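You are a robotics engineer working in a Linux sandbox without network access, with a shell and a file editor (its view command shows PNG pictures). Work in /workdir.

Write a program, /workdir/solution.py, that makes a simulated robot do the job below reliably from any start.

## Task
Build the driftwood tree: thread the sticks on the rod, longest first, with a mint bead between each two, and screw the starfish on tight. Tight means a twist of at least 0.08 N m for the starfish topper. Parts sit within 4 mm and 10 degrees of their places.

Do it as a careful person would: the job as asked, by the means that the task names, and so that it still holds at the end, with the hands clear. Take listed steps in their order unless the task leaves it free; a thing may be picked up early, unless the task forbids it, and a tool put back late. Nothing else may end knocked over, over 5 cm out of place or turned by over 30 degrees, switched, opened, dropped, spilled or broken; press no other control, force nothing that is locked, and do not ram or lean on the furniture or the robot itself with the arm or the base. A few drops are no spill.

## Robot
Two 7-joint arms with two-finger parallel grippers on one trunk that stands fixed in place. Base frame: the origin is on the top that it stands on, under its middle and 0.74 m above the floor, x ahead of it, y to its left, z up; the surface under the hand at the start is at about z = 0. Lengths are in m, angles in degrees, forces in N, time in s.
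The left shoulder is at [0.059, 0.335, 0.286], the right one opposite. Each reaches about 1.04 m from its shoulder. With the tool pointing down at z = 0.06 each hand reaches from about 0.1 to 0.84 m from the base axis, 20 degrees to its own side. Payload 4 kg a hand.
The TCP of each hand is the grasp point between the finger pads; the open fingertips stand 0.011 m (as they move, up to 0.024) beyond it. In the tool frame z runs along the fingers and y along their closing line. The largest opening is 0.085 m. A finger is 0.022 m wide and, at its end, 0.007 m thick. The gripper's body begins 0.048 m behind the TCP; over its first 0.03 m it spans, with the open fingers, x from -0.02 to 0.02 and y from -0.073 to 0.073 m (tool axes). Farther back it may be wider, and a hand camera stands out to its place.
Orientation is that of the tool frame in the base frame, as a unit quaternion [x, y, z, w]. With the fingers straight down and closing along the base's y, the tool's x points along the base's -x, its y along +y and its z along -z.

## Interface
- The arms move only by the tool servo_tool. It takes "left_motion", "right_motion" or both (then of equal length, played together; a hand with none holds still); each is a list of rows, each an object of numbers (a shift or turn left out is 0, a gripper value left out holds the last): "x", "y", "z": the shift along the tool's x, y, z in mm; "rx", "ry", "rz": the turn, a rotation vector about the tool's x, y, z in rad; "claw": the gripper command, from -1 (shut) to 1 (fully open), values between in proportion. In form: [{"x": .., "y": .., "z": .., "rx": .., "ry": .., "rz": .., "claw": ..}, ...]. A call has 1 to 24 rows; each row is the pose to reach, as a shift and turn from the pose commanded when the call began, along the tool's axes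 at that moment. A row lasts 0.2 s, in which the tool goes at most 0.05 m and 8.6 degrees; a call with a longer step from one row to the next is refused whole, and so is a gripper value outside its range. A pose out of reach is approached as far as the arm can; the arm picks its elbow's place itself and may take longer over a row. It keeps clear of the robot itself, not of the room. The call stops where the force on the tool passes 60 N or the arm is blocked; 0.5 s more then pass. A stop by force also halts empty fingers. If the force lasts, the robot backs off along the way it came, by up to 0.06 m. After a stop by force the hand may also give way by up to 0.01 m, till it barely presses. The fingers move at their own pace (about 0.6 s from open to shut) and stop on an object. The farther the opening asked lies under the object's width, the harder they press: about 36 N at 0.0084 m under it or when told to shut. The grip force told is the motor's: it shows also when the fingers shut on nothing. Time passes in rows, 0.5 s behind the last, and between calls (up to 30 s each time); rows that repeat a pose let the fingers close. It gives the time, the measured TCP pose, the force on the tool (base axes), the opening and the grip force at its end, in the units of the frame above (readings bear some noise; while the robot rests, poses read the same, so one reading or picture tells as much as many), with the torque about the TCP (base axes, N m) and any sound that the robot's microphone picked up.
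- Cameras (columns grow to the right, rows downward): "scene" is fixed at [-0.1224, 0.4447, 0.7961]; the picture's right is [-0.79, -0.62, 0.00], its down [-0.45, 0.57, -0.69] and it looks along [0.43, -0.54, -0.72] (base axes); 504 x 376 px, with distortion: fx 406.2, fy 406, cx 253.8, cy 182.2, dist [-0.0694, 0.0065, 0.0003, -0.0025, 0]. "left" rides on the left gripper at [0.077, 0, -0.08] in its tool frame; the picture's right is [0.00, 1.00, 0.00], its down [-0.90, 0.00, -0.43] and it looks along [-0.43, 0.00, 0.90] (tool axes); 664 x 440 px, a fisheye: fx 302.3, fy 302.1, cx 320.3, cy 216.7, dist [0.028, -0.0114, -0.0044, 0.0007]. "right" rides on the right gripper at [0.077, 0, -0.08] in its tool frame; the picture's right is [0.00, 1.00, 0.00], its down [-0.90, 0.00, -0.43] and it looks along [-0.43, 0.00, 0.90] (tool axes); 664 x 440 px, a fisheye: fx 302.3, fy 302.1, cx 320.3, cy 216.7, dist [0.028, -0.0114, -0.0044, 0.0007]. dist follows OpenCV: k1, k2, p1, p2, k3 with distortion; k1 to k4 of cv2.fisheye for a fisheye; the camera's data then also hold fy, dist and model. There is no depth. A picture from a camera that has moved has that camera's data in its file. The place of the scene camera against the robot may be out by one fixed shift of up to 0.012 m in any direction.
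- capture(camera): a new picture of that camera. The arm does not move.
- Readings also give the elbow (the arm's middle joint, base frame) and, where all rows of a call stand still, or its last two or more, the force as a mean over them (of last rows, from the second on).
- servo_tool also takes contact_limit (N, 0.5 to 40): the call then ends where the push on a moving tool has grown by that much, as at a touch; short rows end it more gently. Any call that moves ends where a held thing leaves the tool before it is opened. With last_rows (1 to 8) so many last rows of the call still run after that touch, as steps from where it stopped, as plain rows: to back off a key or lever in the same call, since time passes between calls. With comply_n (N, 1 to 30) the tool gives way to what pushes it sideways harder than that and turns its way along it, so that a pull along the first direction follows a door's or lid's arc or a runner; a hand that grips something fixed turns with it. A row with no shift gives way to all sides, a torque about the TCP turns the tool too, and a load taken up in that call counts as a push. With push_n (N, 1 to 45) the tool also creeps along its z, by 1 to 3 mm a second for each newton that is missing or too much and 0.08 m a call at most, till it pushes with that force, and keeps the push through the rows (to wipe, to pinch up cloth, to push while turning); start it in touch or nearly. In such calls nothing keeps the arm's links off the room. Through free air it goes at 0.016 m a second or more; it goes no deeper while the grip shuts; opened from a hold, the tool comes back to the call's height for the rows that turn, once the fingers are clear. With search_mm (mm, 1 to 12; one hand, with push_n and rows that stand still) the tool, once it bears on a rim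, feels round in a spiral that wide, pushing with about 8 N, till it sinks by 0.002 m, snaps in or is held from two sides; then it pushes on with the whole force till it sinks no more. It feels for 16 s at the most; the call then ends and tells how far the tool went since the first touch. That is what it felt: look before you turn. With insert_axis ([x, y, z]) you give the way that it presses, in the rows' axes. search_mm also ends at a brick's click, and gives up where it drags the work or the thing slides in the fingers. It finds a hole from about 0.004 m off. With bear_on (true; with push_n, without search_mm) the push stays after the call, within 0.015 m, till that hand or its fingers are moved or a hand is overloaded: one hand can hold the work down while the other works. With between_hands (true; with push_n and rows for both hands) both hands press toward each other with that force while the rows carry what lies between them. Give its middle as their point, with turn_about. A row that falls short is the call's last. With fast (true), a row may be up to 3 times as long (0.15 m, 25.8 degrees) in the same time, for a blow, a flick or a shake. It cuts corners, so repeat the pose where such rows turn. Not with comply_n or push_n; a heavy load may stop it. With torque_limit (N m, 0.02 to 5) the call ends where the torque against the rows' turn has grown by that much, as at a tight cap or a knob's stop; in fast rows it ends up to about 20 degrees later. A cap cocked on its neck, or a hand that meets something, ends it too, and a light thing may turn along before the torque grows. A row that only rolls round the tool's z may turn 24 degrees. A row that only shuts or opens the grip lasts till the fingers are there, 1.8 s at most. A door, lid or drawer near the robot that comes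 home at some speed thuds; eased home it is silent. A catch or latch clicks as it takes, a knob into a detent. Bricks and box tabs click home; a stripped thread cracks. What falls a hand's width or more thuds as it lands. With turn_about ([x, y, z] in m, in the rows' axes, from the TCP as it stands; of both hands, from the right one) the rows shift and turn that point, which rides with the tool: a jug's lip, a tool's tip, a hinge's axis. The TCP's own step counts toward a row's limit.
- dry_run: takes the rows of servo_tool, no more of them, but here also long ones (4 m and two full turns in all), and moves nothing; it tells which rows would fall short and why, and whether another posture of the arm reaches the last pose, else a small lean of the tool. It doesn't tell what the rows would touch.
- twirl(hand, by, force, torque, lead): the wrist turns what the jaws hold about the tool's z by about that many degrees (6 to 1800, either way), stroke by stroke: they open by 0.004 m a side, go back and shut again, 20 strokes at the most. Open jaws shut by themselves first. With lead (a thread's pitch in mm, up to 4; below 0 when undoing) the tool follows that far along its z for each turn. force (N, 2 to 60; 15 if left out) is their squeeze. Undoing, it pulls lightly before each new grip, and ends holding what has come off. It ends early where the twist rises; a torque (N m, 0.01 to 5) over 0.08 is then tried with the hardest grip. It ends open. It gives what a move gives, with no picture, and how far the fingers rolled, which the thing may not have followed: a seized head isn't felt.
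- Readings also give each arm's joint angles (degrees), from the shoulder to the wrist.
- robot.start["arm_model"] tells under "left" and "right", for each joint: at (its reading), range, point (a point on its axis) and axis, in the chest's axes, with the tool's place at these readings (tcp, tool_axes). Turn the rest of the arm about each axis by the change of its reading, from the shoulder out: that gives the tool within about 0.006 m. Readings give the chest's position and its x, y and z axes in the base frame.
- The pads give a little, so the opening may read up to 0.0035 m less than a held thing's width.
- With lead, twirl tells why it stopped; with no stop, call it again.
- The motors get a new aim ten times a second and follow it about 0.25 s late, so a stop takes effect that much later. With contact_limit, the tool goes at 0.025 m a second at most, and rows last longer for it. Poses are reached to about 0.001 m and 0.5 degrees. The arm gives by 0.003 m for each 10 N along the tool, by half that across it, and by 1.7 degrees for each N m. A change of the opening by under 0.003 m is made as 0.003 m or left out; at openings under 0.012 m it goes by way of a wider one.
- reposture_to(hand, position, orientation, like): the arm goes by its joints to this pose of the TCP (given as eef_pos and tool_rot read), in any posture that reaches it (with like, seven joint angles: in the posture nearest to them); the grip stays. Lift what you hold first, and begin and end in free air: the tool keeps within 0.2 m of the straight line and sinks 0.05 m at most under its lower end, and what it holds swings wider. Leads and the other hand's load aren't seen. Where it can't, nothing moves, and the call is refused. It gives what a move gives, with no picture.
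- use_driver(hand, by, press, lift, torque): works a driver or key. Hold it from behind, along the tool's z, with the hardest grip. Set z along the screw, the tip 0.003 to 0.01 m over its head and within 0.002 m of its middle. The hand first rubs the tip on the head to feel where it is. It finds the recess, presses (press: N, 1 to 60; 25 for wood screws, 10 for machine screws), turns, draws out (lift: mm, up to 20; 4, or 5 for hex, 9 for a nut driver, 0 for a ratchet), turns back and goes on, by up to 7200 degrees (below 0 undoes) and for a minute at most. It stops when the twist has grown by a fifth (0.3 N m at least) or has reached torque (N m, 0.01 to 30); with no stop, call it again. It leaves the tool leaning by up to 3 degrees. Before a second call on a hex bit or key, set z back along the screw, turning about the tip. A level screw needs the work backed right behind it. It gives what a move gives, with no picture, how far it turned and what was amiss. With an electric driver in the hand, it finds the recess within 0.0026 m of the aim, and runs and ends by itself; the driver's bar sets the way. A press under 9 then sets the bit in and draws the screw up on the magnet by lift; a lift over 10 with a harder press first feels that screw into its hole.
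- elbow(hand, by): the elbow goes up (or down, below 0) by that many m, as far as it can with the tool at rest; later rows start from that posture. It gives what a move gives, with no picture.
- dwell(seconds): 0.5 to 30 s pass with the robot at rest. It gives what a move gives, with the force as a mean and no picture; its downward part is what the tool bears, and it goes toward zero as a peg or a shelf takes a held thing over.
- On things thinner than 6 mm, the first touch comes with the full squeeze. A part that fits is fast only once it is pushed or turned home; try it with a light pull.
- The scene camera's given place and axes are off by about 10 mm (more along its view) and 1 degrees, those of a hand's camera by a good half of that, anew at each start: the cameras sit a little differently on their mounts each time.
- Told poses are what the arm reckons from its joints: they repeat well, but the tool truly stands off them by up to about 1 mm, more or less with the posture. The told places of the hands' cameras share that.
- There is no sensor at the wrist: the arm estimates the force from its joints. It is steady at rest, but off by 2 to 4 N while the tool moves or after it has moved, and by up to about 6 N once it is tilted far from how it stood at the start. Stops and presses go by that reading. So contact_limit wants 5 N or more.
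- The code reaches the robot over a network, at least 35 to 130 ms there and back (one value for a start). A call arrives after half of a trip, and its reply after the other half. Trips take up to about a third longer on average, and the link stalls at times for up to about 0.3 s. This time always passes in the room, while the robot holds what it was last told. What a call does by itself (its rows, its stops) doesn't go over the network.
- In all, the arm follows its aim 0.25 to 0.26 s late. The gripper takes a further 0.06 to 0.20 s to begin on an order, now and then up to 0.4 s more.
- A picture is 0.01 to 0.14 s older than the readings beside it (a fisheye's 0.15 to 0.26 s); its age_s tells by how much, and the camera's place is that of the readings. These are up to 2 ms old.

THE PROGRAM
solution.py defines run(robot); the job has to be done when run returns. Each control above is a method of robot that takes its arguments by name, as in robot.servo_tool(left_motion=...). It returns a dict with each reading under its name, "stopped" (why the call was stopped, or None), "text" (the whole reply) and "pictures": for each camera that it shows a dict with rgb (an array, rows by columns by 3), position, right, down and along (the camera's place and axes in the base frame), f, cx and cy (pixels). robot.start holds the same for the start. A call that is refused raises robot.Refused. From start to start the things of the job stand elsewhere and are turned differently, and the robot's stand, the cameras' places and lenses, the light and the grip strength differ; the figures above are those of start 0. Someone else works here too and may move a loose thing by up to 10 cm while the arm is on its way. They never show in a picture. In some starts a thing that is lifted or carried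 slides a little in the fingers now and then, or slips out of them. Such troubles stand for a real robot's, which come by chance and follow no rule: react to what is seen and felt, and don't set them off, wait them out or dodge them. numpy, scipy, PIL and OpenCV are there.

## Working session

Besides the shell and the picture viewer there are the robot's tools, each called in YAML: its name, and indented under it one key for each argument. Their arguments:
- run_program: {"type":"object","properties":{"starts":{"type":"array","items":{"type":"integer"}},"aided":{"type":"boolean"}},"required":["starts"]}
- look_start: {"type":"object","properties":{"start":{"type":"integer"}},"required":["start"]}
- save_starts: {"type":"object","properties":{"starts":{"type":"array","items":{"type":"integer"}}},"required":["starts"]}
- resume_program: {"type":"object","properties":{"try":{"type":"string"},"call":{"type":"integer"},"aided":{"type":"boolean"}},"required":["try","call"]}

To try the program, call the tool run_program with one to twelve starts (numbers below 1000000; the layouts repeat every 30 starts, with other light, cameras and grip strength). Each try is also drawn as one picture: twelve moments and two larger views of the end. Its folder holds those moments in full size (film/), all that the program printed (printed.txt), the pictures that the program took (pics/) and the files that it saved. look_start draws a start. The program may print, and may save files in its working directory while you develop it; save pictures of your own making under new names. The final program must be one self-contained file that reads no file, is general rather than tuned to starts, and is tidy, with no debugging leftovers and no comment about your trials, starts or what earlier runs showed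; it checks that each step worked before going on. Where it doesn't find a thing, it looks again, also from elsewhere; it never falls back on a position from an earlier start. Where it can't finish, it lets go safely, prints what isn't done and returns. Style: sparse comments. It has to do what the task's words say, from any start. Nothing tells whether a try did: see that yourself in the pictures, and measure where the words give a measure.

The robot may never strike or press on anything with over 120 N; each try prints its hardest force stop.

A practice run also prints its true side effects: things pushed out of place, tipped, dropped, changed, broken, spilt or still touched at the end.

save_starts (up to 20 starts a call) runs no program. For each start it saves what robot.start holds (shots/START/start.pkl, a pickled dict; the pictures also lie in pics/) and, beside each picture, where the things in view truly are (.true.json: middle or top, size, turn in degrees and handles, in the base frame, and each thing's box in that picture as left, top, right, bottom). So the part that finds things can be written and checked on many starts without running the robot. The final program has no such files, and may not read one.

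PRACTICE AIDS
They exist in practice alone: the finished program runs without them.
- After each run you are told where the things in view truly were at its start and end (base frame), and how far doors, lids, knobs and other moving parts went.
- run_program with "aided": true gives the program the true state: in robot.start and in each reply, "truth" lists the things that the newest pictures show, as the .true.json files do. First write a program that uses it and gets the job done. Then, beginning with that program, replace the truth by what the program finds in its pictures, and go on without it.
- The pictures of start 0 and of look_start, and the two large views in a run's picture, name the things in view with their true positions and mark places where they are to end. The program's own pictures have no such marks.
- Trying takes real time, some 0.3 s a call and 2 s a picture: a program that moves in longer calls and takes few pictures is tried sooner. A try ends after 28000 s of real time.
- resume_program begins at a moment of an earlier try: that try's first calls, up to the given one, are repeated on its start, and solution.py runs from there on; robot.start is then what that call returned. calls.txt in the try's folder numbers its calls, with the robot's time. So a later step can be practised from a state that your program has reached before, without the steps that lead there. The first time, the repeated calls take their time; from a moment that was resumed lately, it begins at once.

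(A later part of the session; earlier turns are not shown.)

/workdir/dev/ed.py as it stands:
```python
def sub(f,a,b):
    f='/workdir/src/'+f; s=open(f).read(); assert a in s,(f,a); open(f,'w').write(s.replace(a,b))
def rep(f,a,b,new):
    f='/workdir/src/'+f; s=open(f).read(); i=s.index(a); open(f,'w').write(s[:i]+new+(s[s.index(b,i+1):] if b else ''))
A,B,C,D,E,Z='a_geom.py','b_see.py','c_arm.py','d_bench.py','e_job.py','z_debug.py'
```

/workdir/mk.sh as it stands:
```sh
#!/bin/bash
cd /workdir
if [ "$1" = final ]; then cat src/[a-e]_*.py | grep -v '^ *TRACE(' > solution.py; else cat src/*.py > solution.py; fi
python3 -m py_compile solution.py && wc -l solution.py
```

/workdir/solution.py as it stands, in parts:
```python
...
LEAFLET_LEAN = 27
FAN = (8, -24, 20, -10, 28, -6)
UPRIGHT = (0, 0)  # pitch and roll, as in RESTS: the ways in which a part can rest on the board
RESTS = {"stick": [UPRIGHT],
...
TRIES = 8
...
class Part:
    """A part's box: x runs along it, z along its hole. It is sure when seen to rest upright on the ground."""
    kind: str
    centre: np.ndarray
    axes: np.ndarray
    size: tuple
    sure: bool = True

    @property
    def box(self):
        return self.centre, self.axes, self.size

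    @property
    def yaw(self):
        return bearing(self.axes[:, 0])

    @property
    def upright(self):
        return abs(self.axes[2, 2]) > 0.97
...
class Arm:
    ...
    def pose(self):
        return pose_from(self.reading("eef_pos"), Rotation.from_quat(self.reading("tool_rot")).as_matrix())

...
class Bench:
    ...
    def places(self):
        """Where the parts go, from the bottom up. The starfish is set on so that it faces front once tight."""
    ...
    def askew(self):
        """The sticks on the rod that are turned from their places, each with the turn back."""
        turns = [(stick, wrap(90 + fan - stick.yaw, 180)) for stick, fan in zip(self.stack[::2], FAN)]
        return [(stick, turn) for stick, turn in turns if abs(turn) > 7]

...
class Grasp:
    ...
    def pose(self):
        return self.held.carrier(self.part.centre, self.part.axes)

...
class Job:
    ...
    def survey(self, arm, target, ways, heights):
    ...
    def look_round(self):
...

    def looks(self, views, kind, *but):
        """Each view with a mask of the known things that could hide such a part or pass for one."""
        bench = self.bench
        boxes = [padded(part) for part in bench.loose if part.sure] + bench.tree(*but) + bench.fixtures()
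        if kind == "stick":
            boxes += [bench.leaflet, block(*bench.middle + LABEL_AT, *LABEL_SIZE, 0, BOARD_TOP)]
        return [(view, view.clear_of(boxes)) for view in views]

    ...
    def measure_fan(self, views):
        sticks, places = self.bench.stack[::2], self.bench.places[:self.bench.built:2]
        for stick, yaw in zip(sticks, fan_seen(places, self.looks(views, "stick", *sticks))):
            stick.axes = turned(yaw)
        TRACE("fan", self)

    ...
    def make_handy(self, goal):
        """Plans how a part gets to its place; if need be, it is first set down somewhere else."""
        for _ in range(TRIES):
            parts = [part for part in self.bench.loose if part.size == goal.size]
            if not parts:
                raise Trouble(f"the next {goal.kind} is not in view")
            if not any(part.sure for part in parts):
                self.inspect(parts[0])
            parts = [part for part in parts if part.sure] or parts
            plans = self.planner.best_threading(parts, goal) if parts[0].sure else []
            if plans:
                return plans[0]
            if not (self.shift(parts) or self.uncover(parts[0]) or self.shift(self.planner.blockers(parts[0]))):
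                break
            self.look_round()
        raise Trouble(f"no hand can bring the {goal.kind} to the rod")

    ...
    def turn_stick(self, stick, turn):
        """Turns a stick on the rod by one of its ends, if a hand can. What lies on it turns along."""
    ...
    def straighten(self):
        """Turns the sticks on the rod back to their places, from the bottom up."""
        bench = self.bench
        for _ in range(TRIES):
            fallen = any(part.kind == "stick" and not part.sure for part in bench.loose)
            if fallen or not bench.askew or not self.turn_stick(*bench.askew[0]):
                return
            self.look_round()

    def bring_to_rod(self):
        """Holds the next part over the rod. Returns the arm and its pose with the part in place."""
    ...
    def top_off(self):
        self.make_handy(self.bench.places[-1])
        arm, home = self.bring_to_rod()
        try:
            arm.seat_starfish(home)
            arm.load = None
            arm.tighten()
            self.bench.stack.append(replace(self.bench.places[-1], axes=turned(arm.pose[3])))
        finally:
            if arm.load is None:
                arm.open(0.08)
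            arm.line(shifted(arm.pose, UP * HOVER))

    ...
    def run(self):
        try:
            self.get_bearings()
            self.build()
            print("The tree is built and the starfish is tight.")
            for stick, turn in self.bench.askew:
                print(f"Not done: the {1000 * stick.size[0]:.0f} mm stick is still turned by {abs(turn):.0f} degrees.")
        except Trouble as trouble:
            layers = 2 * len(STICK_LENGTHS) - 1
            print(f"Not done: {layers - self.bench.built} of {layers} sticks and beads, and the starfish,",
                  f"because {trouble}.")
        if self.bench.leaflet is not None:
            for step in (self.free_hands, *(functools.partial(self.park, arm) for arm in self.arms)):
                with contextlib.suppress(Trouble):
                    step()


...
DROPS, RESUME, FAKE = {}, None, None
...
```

```bash
cd /workdir/dev; cat > /tmp/e.py <<'E'
from ed import *
sub(E,'''    def looks(self, views, kind, *but):''','''    def look_at_tree(self):
        arm = min(self.arms, key=lambda arm: abs(arm.pose[1] - self.bench.middle[1]))
        views = self.survey(arm, self.bench.places[-2].centre, (0, 45, 135, 180, 225, 315), (0.15, 0.2, 0.25))
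        if len(views) > 2:
            self.measure_fan(views)
        else:
            self.look_round()

    def looks(self, views, kind, *but):''')
sub(E,'''        for _ in range(TRIES):
            fallen = any(part.kind == "stick" and not part.sure for part in bench.loose)
            if fallen or not bench.askew or not self.turn_stick(*bench.askew[0]):
                return
            self.look_round()
''','''        fallen = any(part.kind == "stick" and not part.sure for part in bench.loose)
        for limit in np.linspace(FAN_TOLERANCE - 2.5, FAN_TOLERANCE - 0.5, TRIES):
            if fallen or not bench.askew(limit) or not self.turn_stick(*bench.askew(limit)[0]):
                return
            self.look_at_tree()
''')
sub(E,'''        self.make_handy(self.bench.places[-1])
        arm, home''','''        self.make_handy(self.bench.places[-1])
        self.look_at_tree()
        arm, home''')
sub(E,'in self.bench.askew:','in self.bench.askew(FAN_TOLERANCE):')
sub(D,'''    @property
    def askew(self):
        """The sticks on the rod that are turned from their places, each with the turn back."""''','''    def askew(self, limit):
        """The sticks on the rod that are turned too far from their places, each with the turn back."""''')
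sub(D,'if abs(turn) > 7]','if abs(turn) > limit]')
sub(A,'FAN = (8, -24, 20, -10, 28, -6)\n','FAN, FAN_TOLERANCE = (8, -24, 20, -10, 28, -6), 10\n')
E
PYTHONPATH=. python3 /tmp/e.py; cd ..; cat dev/knocks.txt dev/drops.txt; ./mk.sh; cat dev/knocks.txt >> solution.py
```

```text
def FAKE(job):
    rng = np.random.default_rng(int(1e4 * job.link.state["left_eef_pos"][0]))
    knocks = {n: (int(rng.integers((n + 1) // 2)), float(rng.choice([-1, 1]) * rng.choice([12, 20, 35, 60]))) for n in (int(rng.choice([2, 4, 6, 8])), 11)}
    print(knocks)
    orig = job.bring_to_rod
    def bring():
        b = job.bench
        if b.built in knocks:
            i, turn = knocks.pop(b.built)
            stick = b.stack[::2][i]
            (_, arm, arc), = job.planner.best_turn(stick, turn)
            job.clear_for(arm); arm.open(0.05); b.travel(arm, b.drawn_back(arc[0], HOVER))
            if not arm.line(arc[0], stride=0.004, contact_limit=8):
                arm.shut(); arm.follow(arc, contact_limit=15); arm.open(0.05)
            arm.line(b.drawn_back(arm.pose, HOVER), stride=0.015)
            raise Trouble("fake knock")
        return orig()
    job.bring_to_rod = bring

def FAKE(job):
    rng = np.random.default_rng(int(1e4 * job.link.state["left_eef_pos"][0]))
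    for k in rng.choice(11, 4, replace=False):
        DROPS[int(k)] = [int(rng.choice([0, 0, 0, 1, 2, 3])), float(rng.uniform(0.05, 0.8)), rng.random() < 0.5]
    if rng.random() < 0.7: DROPS[11] = [0, float(rng.uniform(0.05, 0.5)), True]
    print(DROPS)
1763 solution.py
```

```bash
cd /workdir; cat > dev/both.txt <<'E'

def FAKE(job):
    rng = np.random.default_rng(int(1e4 * job.link.state["left_eef_pos"][0]))
    for k in rng.choice(11, 3, replace=False):
        DROPS[int(k)] = [int(rng.choice([0, 0, 0, 1, 2, 3])), float(rng.uniform(0.05, 0.8)), rng.random() < 0.5]
    if rng.random() < 0.7: DROPS[11] = [0, float(rng.uniform(0.05, 0.5)), True]
    knocks = [(int(rng.integers(6)), float(rng.choice([-1, 1]) * rng.choice([9, 12, 25])))]
    print(DROPS, knocks)
    orig = job.top_off
    def top():
        if knocks:
            i, turn = knocks.pop(); job.turn_stick(job.bench.stack[2 * i], turn)
        return orig()
    job.top_off = top
E
./mk.sh; cat dev/both.txt >> solution.py
```

```text
1763 solution.py
```

run_program:
  starts: [151,152,153,156,161,164]
  aided: true

```text
start 151: the program ran to its end; ended at 1141 s after 635 calls; force stops 0; side effects: none; picture: runs/041_start151/film.png
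truly, at the start (base frame, m): driftwood stick middle [0.243, 0.245, 0.019], turned -88.0 degrees; mint barrel bead middle [0.308, -0.155, 0.02], turned -90.0 degrees; driftwood stick middle [0.187, -0.185, 0.019], turned -92.0 degrees; mint barrel bead middle [0.308, -0.21, 0.02], turned -90.0 degrees; driftwood stick middle [0.359, 0.235, 0.019], turned -93.0 degrees; mint barrel bead middle [0.308, -0.265, 0.02], turned -90.0 degrees; driftwood stick middle [0.183, 0.23, 0.019], turned -87.0 degrees; mint barrel bead middle [0.376, -0.167, 0.02], turned -179.0 degrees; driftwood stick middle [0.248, -0.205, 0.019], turned -86.0 degrees; mint barrel bead middle [0.363, -0.24, 0.02], turned -90.0 degrees; driftwood stick middle [0.301, 0.18, 0.019], turned -93.0 degrees; starfish topper middle [0.382, 0.032, 0.044], turned -72.0 degrees; driftwood tree leaflet middle [0.536, 0.041, 0.133], turned -90.0 degrees; slate tree foot middle [0.268, 0.03, 0.115], turned -90.0 degrees; driftwood project board middle [0.268, 0.03, 0.011], turned -90.0 degrees
truly, at the end (base frame, m): driftwood stick middle [0.267, 0.03, 0.059], turned -83.0 degrees; mint barrel bead middle [0.268, 0.03, 0.073], turned -92.0 degrees; driftwood stick middle [0.266, 0.03, 0.087], turned -115.0 degrees; mint barrel bead middle [0.267, 0.03, 0.102], turned -93.0 degrees; driftwood stick middle [0.267, 0.03, 0.116], turned 109.0 degrees; mint barrel bead middle [0.268, 0.03, 0.189], turned -96.0 degrees; driftwood stick middle [0.268, 0.03, 0.145], turned -104.0 degrees; mint barrel bead middle [0.268, 0.03, 0.131], turned 175.0 degrees; driftwood stick middle [0.268, 0.03, 0.174], turned -67.0 degrees; mint barrel bead middle [0.268, 0.03, 0.16], turned -94.0 degrees; driftwood stick middle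 [0.268, 0.03, 0.203], turned -101.0 degrees; starfish topper middle [0.268, 0.03, 0.242], turned 94.0 degrees
  #627 stroke last 5.726965703112455 None 0.76 [(0.242, 94.0)]
The tree is built and the starfish is tight.

start 152: the program ran to its end; ended at 1726 s after 907 calls; force stops 0; side effects: none; picture: runs/041_start152/film.png
truly, at the start (base frame, m): driftwood stick middle [0.243, 0.295, 0.019], turned -88.0 degrees; mint barrel bead middle [0.308, -0.105, 0.02], turned -90.0 degrees; driftwood stick middle [0.187, -0.135, 0.019], turned -92.0 degrees; mint barrel bead middle [0.3, -0.172, 0.02], turned -142.0 degrees; driftwood stick middle [0.368, 0.261, 0.019], turned 72.0 degrees; mint barrel bead middle [0.308, -0.215, 0.02], turned -90.0 degrees; driftwood stick middle [0.183, 0.28, 0.019], turned -87.0 degrees; mint barrel bead middle [0.353, -0.123, 0.02], turned 102.0 degrees; driftwood stick middle [0.249, -0.164, 0.019], turned -86.0 degrees; mint barrel bead middle [0.369, -0.204, 0.02], turned 31.0 degrees; driftwood stick middle [0.301, 0.23, 0.019], turned -93.0 degrees; starfish topper middle [0.408, 0.054, 0.032], turned 87.0 degrees; driftwood tree leaflet middle [0.528, 0.08, 0.133], turned -90.0 degrees; slate tree foot middle [0.268, 0.08, 0.115], turned -90.0 degrees; driftwood project board middle [0.268, 0.08, 0.011], turned -90.0 degrees
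truly, at the end (base frame, m): driftwood stick middle [0.268, 0.079, 0.059], turned -83.0 degrees; mint barrel bead middle [0.269, 0.079, 0.131], turned -130.0 degrees; driftwood stick middle [0.267, 0.08, 0.087], turned -114.0 degrees; mint barrel bead middle [0.3, 0.008, 0.02], turned -114.0 degrees; driftwood stick middle [0.27, 0.079, 0.116], turned -71.0 degrees; mint barrel bead middle [0.268, 0.079, 0.102], turned -90.0 degrees; driftwood stick middle [0.269, 0.08, 0.145], turned -100.0 degrees; driftwood stick middle [0.268, 0.079, 0.174], turned -64.0 degrees; mint barrel bead middle [0.268, 0.08, 0.159], turned 178.0 degrees; driftwood stick middle [0.301, 0.23, 0.019], turned -93.0 degrees; starfish topper middle [0.368, -0.018, 0.044], turned 165.0 degrees
  #905 TROUBLE no hand can bring the bead to the rod
Not done: 2 of 11 sticks and beads, and the starfish, because no hand can bring the bead to the rod.

start 153: the program ran to its end; ended at 983 s after 507 calls; force stops 0; side effects: none; picture: runs/041_start153/film.png
truly, at the start (base frame, m): driftwood stick middle [0.293, 0.195, 0.019], turned -88.0 degrees; mint barrel bead middle [0.358, -0.205, 0.02], turned -90.0 degrees; driftwood stick middle [0.237, -0.235, 0.019], turned -92.0 degrees; mint barrel bead middle [0.358, -0.26, 0.02], turned -90.0 degrees; driftwood stick middle [0.409, 0.185, 0.019], turned -93.0 degrees; mint barrel bead middle [0.371, -0.332, 0.02], turned 2.0 degrees; driftwood stick middle [0.233, 0.18, 0.019], turned -87.0 degrees; mint barrel bead middle [0.413, -0.23, 0.02], turned -90.0 degrees; driftwood stick middle [0.298, -0.255, 0.019], turned -86.0 degrees; mint barrel bead middle [0.401, -0.289, 0.02], turned -169.0 degrees; driftwood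 stick middle [0.351, 0.13, 0.019], turned -93.0 degrees; starfish topper middle [0.43, -0.117, 0.044], turned 176.0 degrees; driftwood tree leaflet middle [0.574, -0.038, 0.133], turned -90.0 degrees; slate tree foot middle [0.318, -0.02, 0.115], turned -90.0 degrees; driftwood project board middle [0.318, -0.02, 0.011], turned -90.0 degrees
truly, at the end (base frame, m): driftwood stick middle [0.318, -0.021, 0.059], turned -83.0 degrees; driftwood stick middle [0.317, -0.02, 0.087], turned -113.0 degrees; mint barrel bead middle [0.319, -0.02, 0.073], turned -89.0 degrees; driftwood stick middle [0.319, -0.02, 0.116], turned -70.0 degrees; driftwood stick middle [0.319, -0.021, 0.145], turned -99.0 degrees; driftwood stick middle [0.318, -0.021, 0.174], turned -64.0 degrees; driftwood stick middle [0.318, -0.02, 0.203], turned -96.0 degrees; starfish topper middle [0.318, -0.02, 0.242], turned -86.0 degrees
  #500 stroke last 9.770528919858407 None 0.27 [(0.242, -85.0)]
The tree is built and the starfish is tight.

start 156: the program ran to its end; ended at 1502 s after 833 calls; force stops 0; side effects: none; picture: runs/041_start156/film.png
truly, at the start (base frame, m): driftwood stick middle [0.243, 0.245, 0.019], turned -88.0 degrees; mint barrel bead middle [0.308, -0.155, 0.02], turned -90.0 degrees; driftwood stick middle [0.187, -0.185, 0.019], turned -92.0 degrees; mint barrel bead middle [0.308, -0.21, 0.02], turned -90.0 degrees; driftwood stick middle [0.359, 0.235, 0.019], turned -93.0 degrees; mint barrel bead middle [0.308, -0.265, 0.02], turned -90.0 degrees; driftwood stick middle [0.183, 0.23, 0.019], turned -87.0 degrees; mint barrel bead middle [0.363, -0.18, 0.02], turned -90.0 degrees; driftwood stick middle [0.248, -0.205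, 0.019], turned -86.0 degrees; mint barrel bead middle [0.365, -0.231, 0.02], turned 77.0 degrees; driftwood stick middle [0.301, 0.18, 0.019], turned -93.0 degrees; starfish topper middle [0.365, 0.029, 0.044], turned 173.0 degrees; driftwood tree leaflet middle [0.523, 0.046, 0.133], turned -88.0 degrees; slate tree foot middle [0.268, 0.03, 0.115], turned -90.0 degrees; driftwood project board middle [0.268, 0.03, 0.011], turned -90.0 degrees
truly, at the end (base frame, m): driftwood stick middle [0.268, 0.03, 0.059], turned -82.0 degrees; driftwood stick middle [0.267, 0.03, 0.087], turned -115.0 degrees; driftwood stick middle [0.27, 0.031, 0.116], turned 109.0 degrees; driftwood stick middle [0.269, 0.029, 0.145], turned -103.0 degrees; driftwood stick middle [0.269, 0.03, 0.174], turned -65.0 degrees; driftwood stick middle [0.268, 0.03, 0.203], turned -100.0 degrees; starfish topper middle [0.269, 0.03, 0.242], turned -85.0 degrees
  #825 stroke last 15.417057959182785 None 0.56 [(0.242, -85.0)]
The tree is built and the starfish is tight.

start 161: the program ran to its end; ended at 1289 s after 680 calls; force stops 0; side effects: none; picture: runs/041_start161/film.png
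truly, at the start (base frame, m): driftwood stick middle [0.243, 0.145, 0.019], turned -88.0 degrees; mint barrel bead middle [0.322, -0.254, 0.02], turned 73.0 degrees; driftwood stick middle [0.18, -0.276, 0.019], turned -109.0 degrees; mint barrel bead middle [0.308, -0.31, 0.02], turned -90.0 degrees; driftwood stick middle [0.359, 0.135, 0.019], turned -93.0 degrees; mint barrel bead middle [0.308, -0.365, 0.02], turned -90.0 degrees; driftwood stick middle [0.183, 0.13, 0.019], turned -87.0 degrees; mint barrel bead middle [0.363, -0.28, 0.02], turned -90.0 degrees; driftwood stick middle [0.248, -0.305, 0.019], turned -86.0 degrees; mint barrel bead middle [0.356, -0.32, 0.02], turned 17.0 degrees; driftwood stick middle [0.301, 0.08, 0.019], turned -93.0 degrees; starfish topper middle [0.365, -0.087, 0.044], turned 97.0 degrees; driftwood tree leaflet middle [0.516, -0.097, 0.133], turned -90.0 degrees; slate tree foot middle [0.268, -0.07, 0.115], turned -90.0 degrees; driftwood project board middle [0.268, -0.07, 0.011], turned -90.0 degrees
truly, at the end (base frame, m): driftwood stick middle [0.268, -0.071, 0.059], turned -82.0 degrees; mint barrel bead middle [0.267, -0.07, 0.131], turned 64.0 degrees; driftwood stick middle [0.266, -0.07, 0.087], turned -116.0 degrees; mint barrel bead middle [0.267, -0.071, 0.102], turned -99.0 degrees; driftwood stick middle [0.267, -0.07, 0.116], turned 110.0 degrees; mint barrel bead middle [0.267, -0.07, 0.073], turned -98.0 degrees; driftwood stick middle [0.268, -0.07, 0.145], turned -100.0 degrees; mint barrel bead middle [0.267, -0.071, 0.189], turned -134.0 degrees; driftwood stick middle [0.267, -0.07, 0.174], turned -62.0 degrees; driftwood stick middle [0.268, -0.071, 0.203], turned -97.0 degrees; starfish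 topper middle [0.267, -0.071, 0.242], turned -85.0 degrees
  #672 stroke last 5.3047023309686665 None 0.23 [(0.242, -85.0)]
The tree is built and the starfish is tight.

start 164: the program ran to its end; ended at 1086 s after 584 calls; force stops 0; side effects: none; picture: runs/041_start164/film.png
truly, at the start (base frame, m): driftwood stick middle [0.343, 0.245, 0.019], turned -88.0 degrees; mint barrel bead middle [0.408, -0.155, 0.02], turned -90.0 degrees; driftwood stick middle [0.287, -0.185, 0.019], turned -92.0 degrees; mint barrel bead middle [0.408, -0.21, 0.02], turned -90.0 degrees; driftwood stick middle [0.459, 0.235, 0.019], turned -93.0 degrees; mint barrel bead middle [0.408, -0.265, 0.02], turned -90.0 degrees; driftwood stick middle [0.283, 0.23, 0.019], turned -87.0 degrees; mint barrel bead middle [0.463, -0.18, 0.02], turned -90.0 degrees; driftwood stick middle [0.348, -0.205, 0.019], turned -86.0 degrees; mint barrel bead middle [0.463, -0.24, 0.02], turned -90.0 degrees; driftwood stick middle [0.401, 0.18, 0.019], turned -93.0 degrees; starfish topper middle [0.496, -0.09, 0.044], turned 73.0 degrees; slate tree foot middle [0.368, 0.03, 0.115], turned -90.0 degrees; driftwood tree leaflet middle [0.63, 0.041, 0.133], turned -92.0 degrees; driftwood project board middle [0.368, 0.03, 0.011], turned -90.0 degrees
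truly, at the end (base frame, m): driftwood stick middle [0.367, 0.029, 0.059], turned -83.0 degrees; driftwood stick middle [0.366, 0.031, 0.087], turned -117.0 degrees; mint barrel bead middle [0.367, 0.03, 0.189], turned -104.0 degrees; driftwood stick middle [0.368, 0.031, 0.116], turned -71.0 degrees; mint barrel bead middle [0.367, 0.03, 0.16], turned -74.0 degrees; driftwood stick middle [0.367, 0.03, 0.145], turned -101.0 degrees; driftwood stick middle [0.367, 0.03, 0.174], turned -65.0 degrees; mint barrel bead middle [0.367, 0.03, 0.131], turned -82.0 degrees; driftwood stick middle [0.367, 0.03, 0.203], turned -99.0 degrees; starfish topper middle [0.368, 0.03, 0.242], turned 93.0 degrees
  #579 stroke last 8.597833682211785 None 0.35 [(0.242, 94.0)]
The tree is built and the starfish is tight.
```

```bash
cd /workdir; ls; wc -l src/*; cat mk.sh; tail -40 runs/041_start152/out.txt
```

```text
__pycache__
dev
final_v1.py
final_v2.py
final_v3.py
mk.sh
pics
runs
shots
solution.py
src
src_v1
src_v2
src_v3
src_v4
src_v5
src_v6
start0
view
  161 src/a_geom.py
  558 src/b_see.py
  175 src/c_arm.py
  168 src/d_bench.py
  614 src/e_job.py
   87 src/z_debug.py
 1763 total
#!/bin/bash
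cd /workdir
if [ "$1" = final ]; then cat src/[a-e]_*.py | grep -v '^ *TRACE(' > solution.py; else cat src/*.py > solution.py; fi
python3 -m py_compile solution.py && wc -l solution.py
  #718 held: true-est [0.5 0.  0.9] yaw -2 tilt 0
  #722 lowered tip -51.4 seat -1.4 [-1.7  1.7  2.5]
  #722 held: true-est [ 0.2 -0.5  0.9] yaw -2 tilt 0
  #724 TROUBLE no hand can bring the bead to the rod
Starting this step again, because no hand can bring the bead to the rod.
  #749 fan [0, 0, 0, 0, -4] true [-1, 0, -1, 0, -2]
  fit starfish [367.2 -19.1  44. ] [166.   0.   0.] True misfit 0.06
  #749 stock bea22(31,-73) sta54(100,-98) sti65(32,150)
  #749 TROUBLE no hand can bring the bead to the rod
Starting this step again, because no hand can bring the bead to the rod.
  #776 fan [0, 0, 0, 2, -2] true [-1, 0, -1, 0, -2]
  fit starfish [367.1 -19.1  44. ] [165.   0.   0.] True misfit 0.07
  #776 stock bea22(31,-73) sta54(99,-98) sti65(32,150)
  #776 TROUBLE no hand can bring the bead to the rod
Starting this step again, because no hand can bring the bead to the rod.
  #804 fan [0, 0, 0, 2, -4] true [-1, 0, -1, 0, -2]
  fit starfish [366.9 -19.3  44. ] [-15.   0.   0.] True misfit 0.06
  #804 stock bea22(31,-73) sta54(99,-98) sti65(32,149)
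  #804 TROUBLE no hand can bring the bead to the rod
Starting this step again, because no hand can bring the bead to the rod.
  #830 fan [0, 0, 0, 0, -2] true [-1, 0, -1, 0, -2]
  fit starfish [367.2 -18.9  44. ] [165.   0.   0.] True misfit 0.07
  #830 stock bea22(31,-72) sta54(100,-98) sti65(32,150)
  #830 TROUBLE no hand can bring the bead to the rod
Starting this step again, because no hand can bring the bead to the rod.
  #854 fan [0, 0, 0, 2, -2] true [-1, 0, -1, 0, -2]
  fit starfish [366.7 -19.2  44. ] [-14.   0.   0.] True misfit 0.05
  #854 stock bea22(31,-72) sta54(99,-98) sti65(32,149)
  #854 TROUBLE no hand can bring the bead to the rod
Starting this step again, because no hand can bring the bead to the rod.
  #880 fan [0, 0, 0, 0, -4] true [-1, 0, -1, 0, -2]
  fit starfish [367.2 -19.2  44. ] [-14.   0.   0.] True misfit 0.06
  #880 stock bea22(31,-72) sta54(99,-98) sti65(32,149)
  #880 TROUBLE no hand can bring the bead to the rod
Starting this step again, because no hand can bring the bead to the rod.
  #905 fan [0, 0, 2, 0, 0] true [-1, 0, -1, 0, -2]
  fit starfish [366.8 -19.1  44. ] [-15.   0.   0.] True misfit 0.06
  #905 stock bea22(31,-73) sta54(99,-98) sti65(32,150)
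  #905 TROUBLE no hand can bring the bead to the rod
Not done: 2 of 11 sticks and beads, and the starfish, because no hand can bring the bead to the rod.
```

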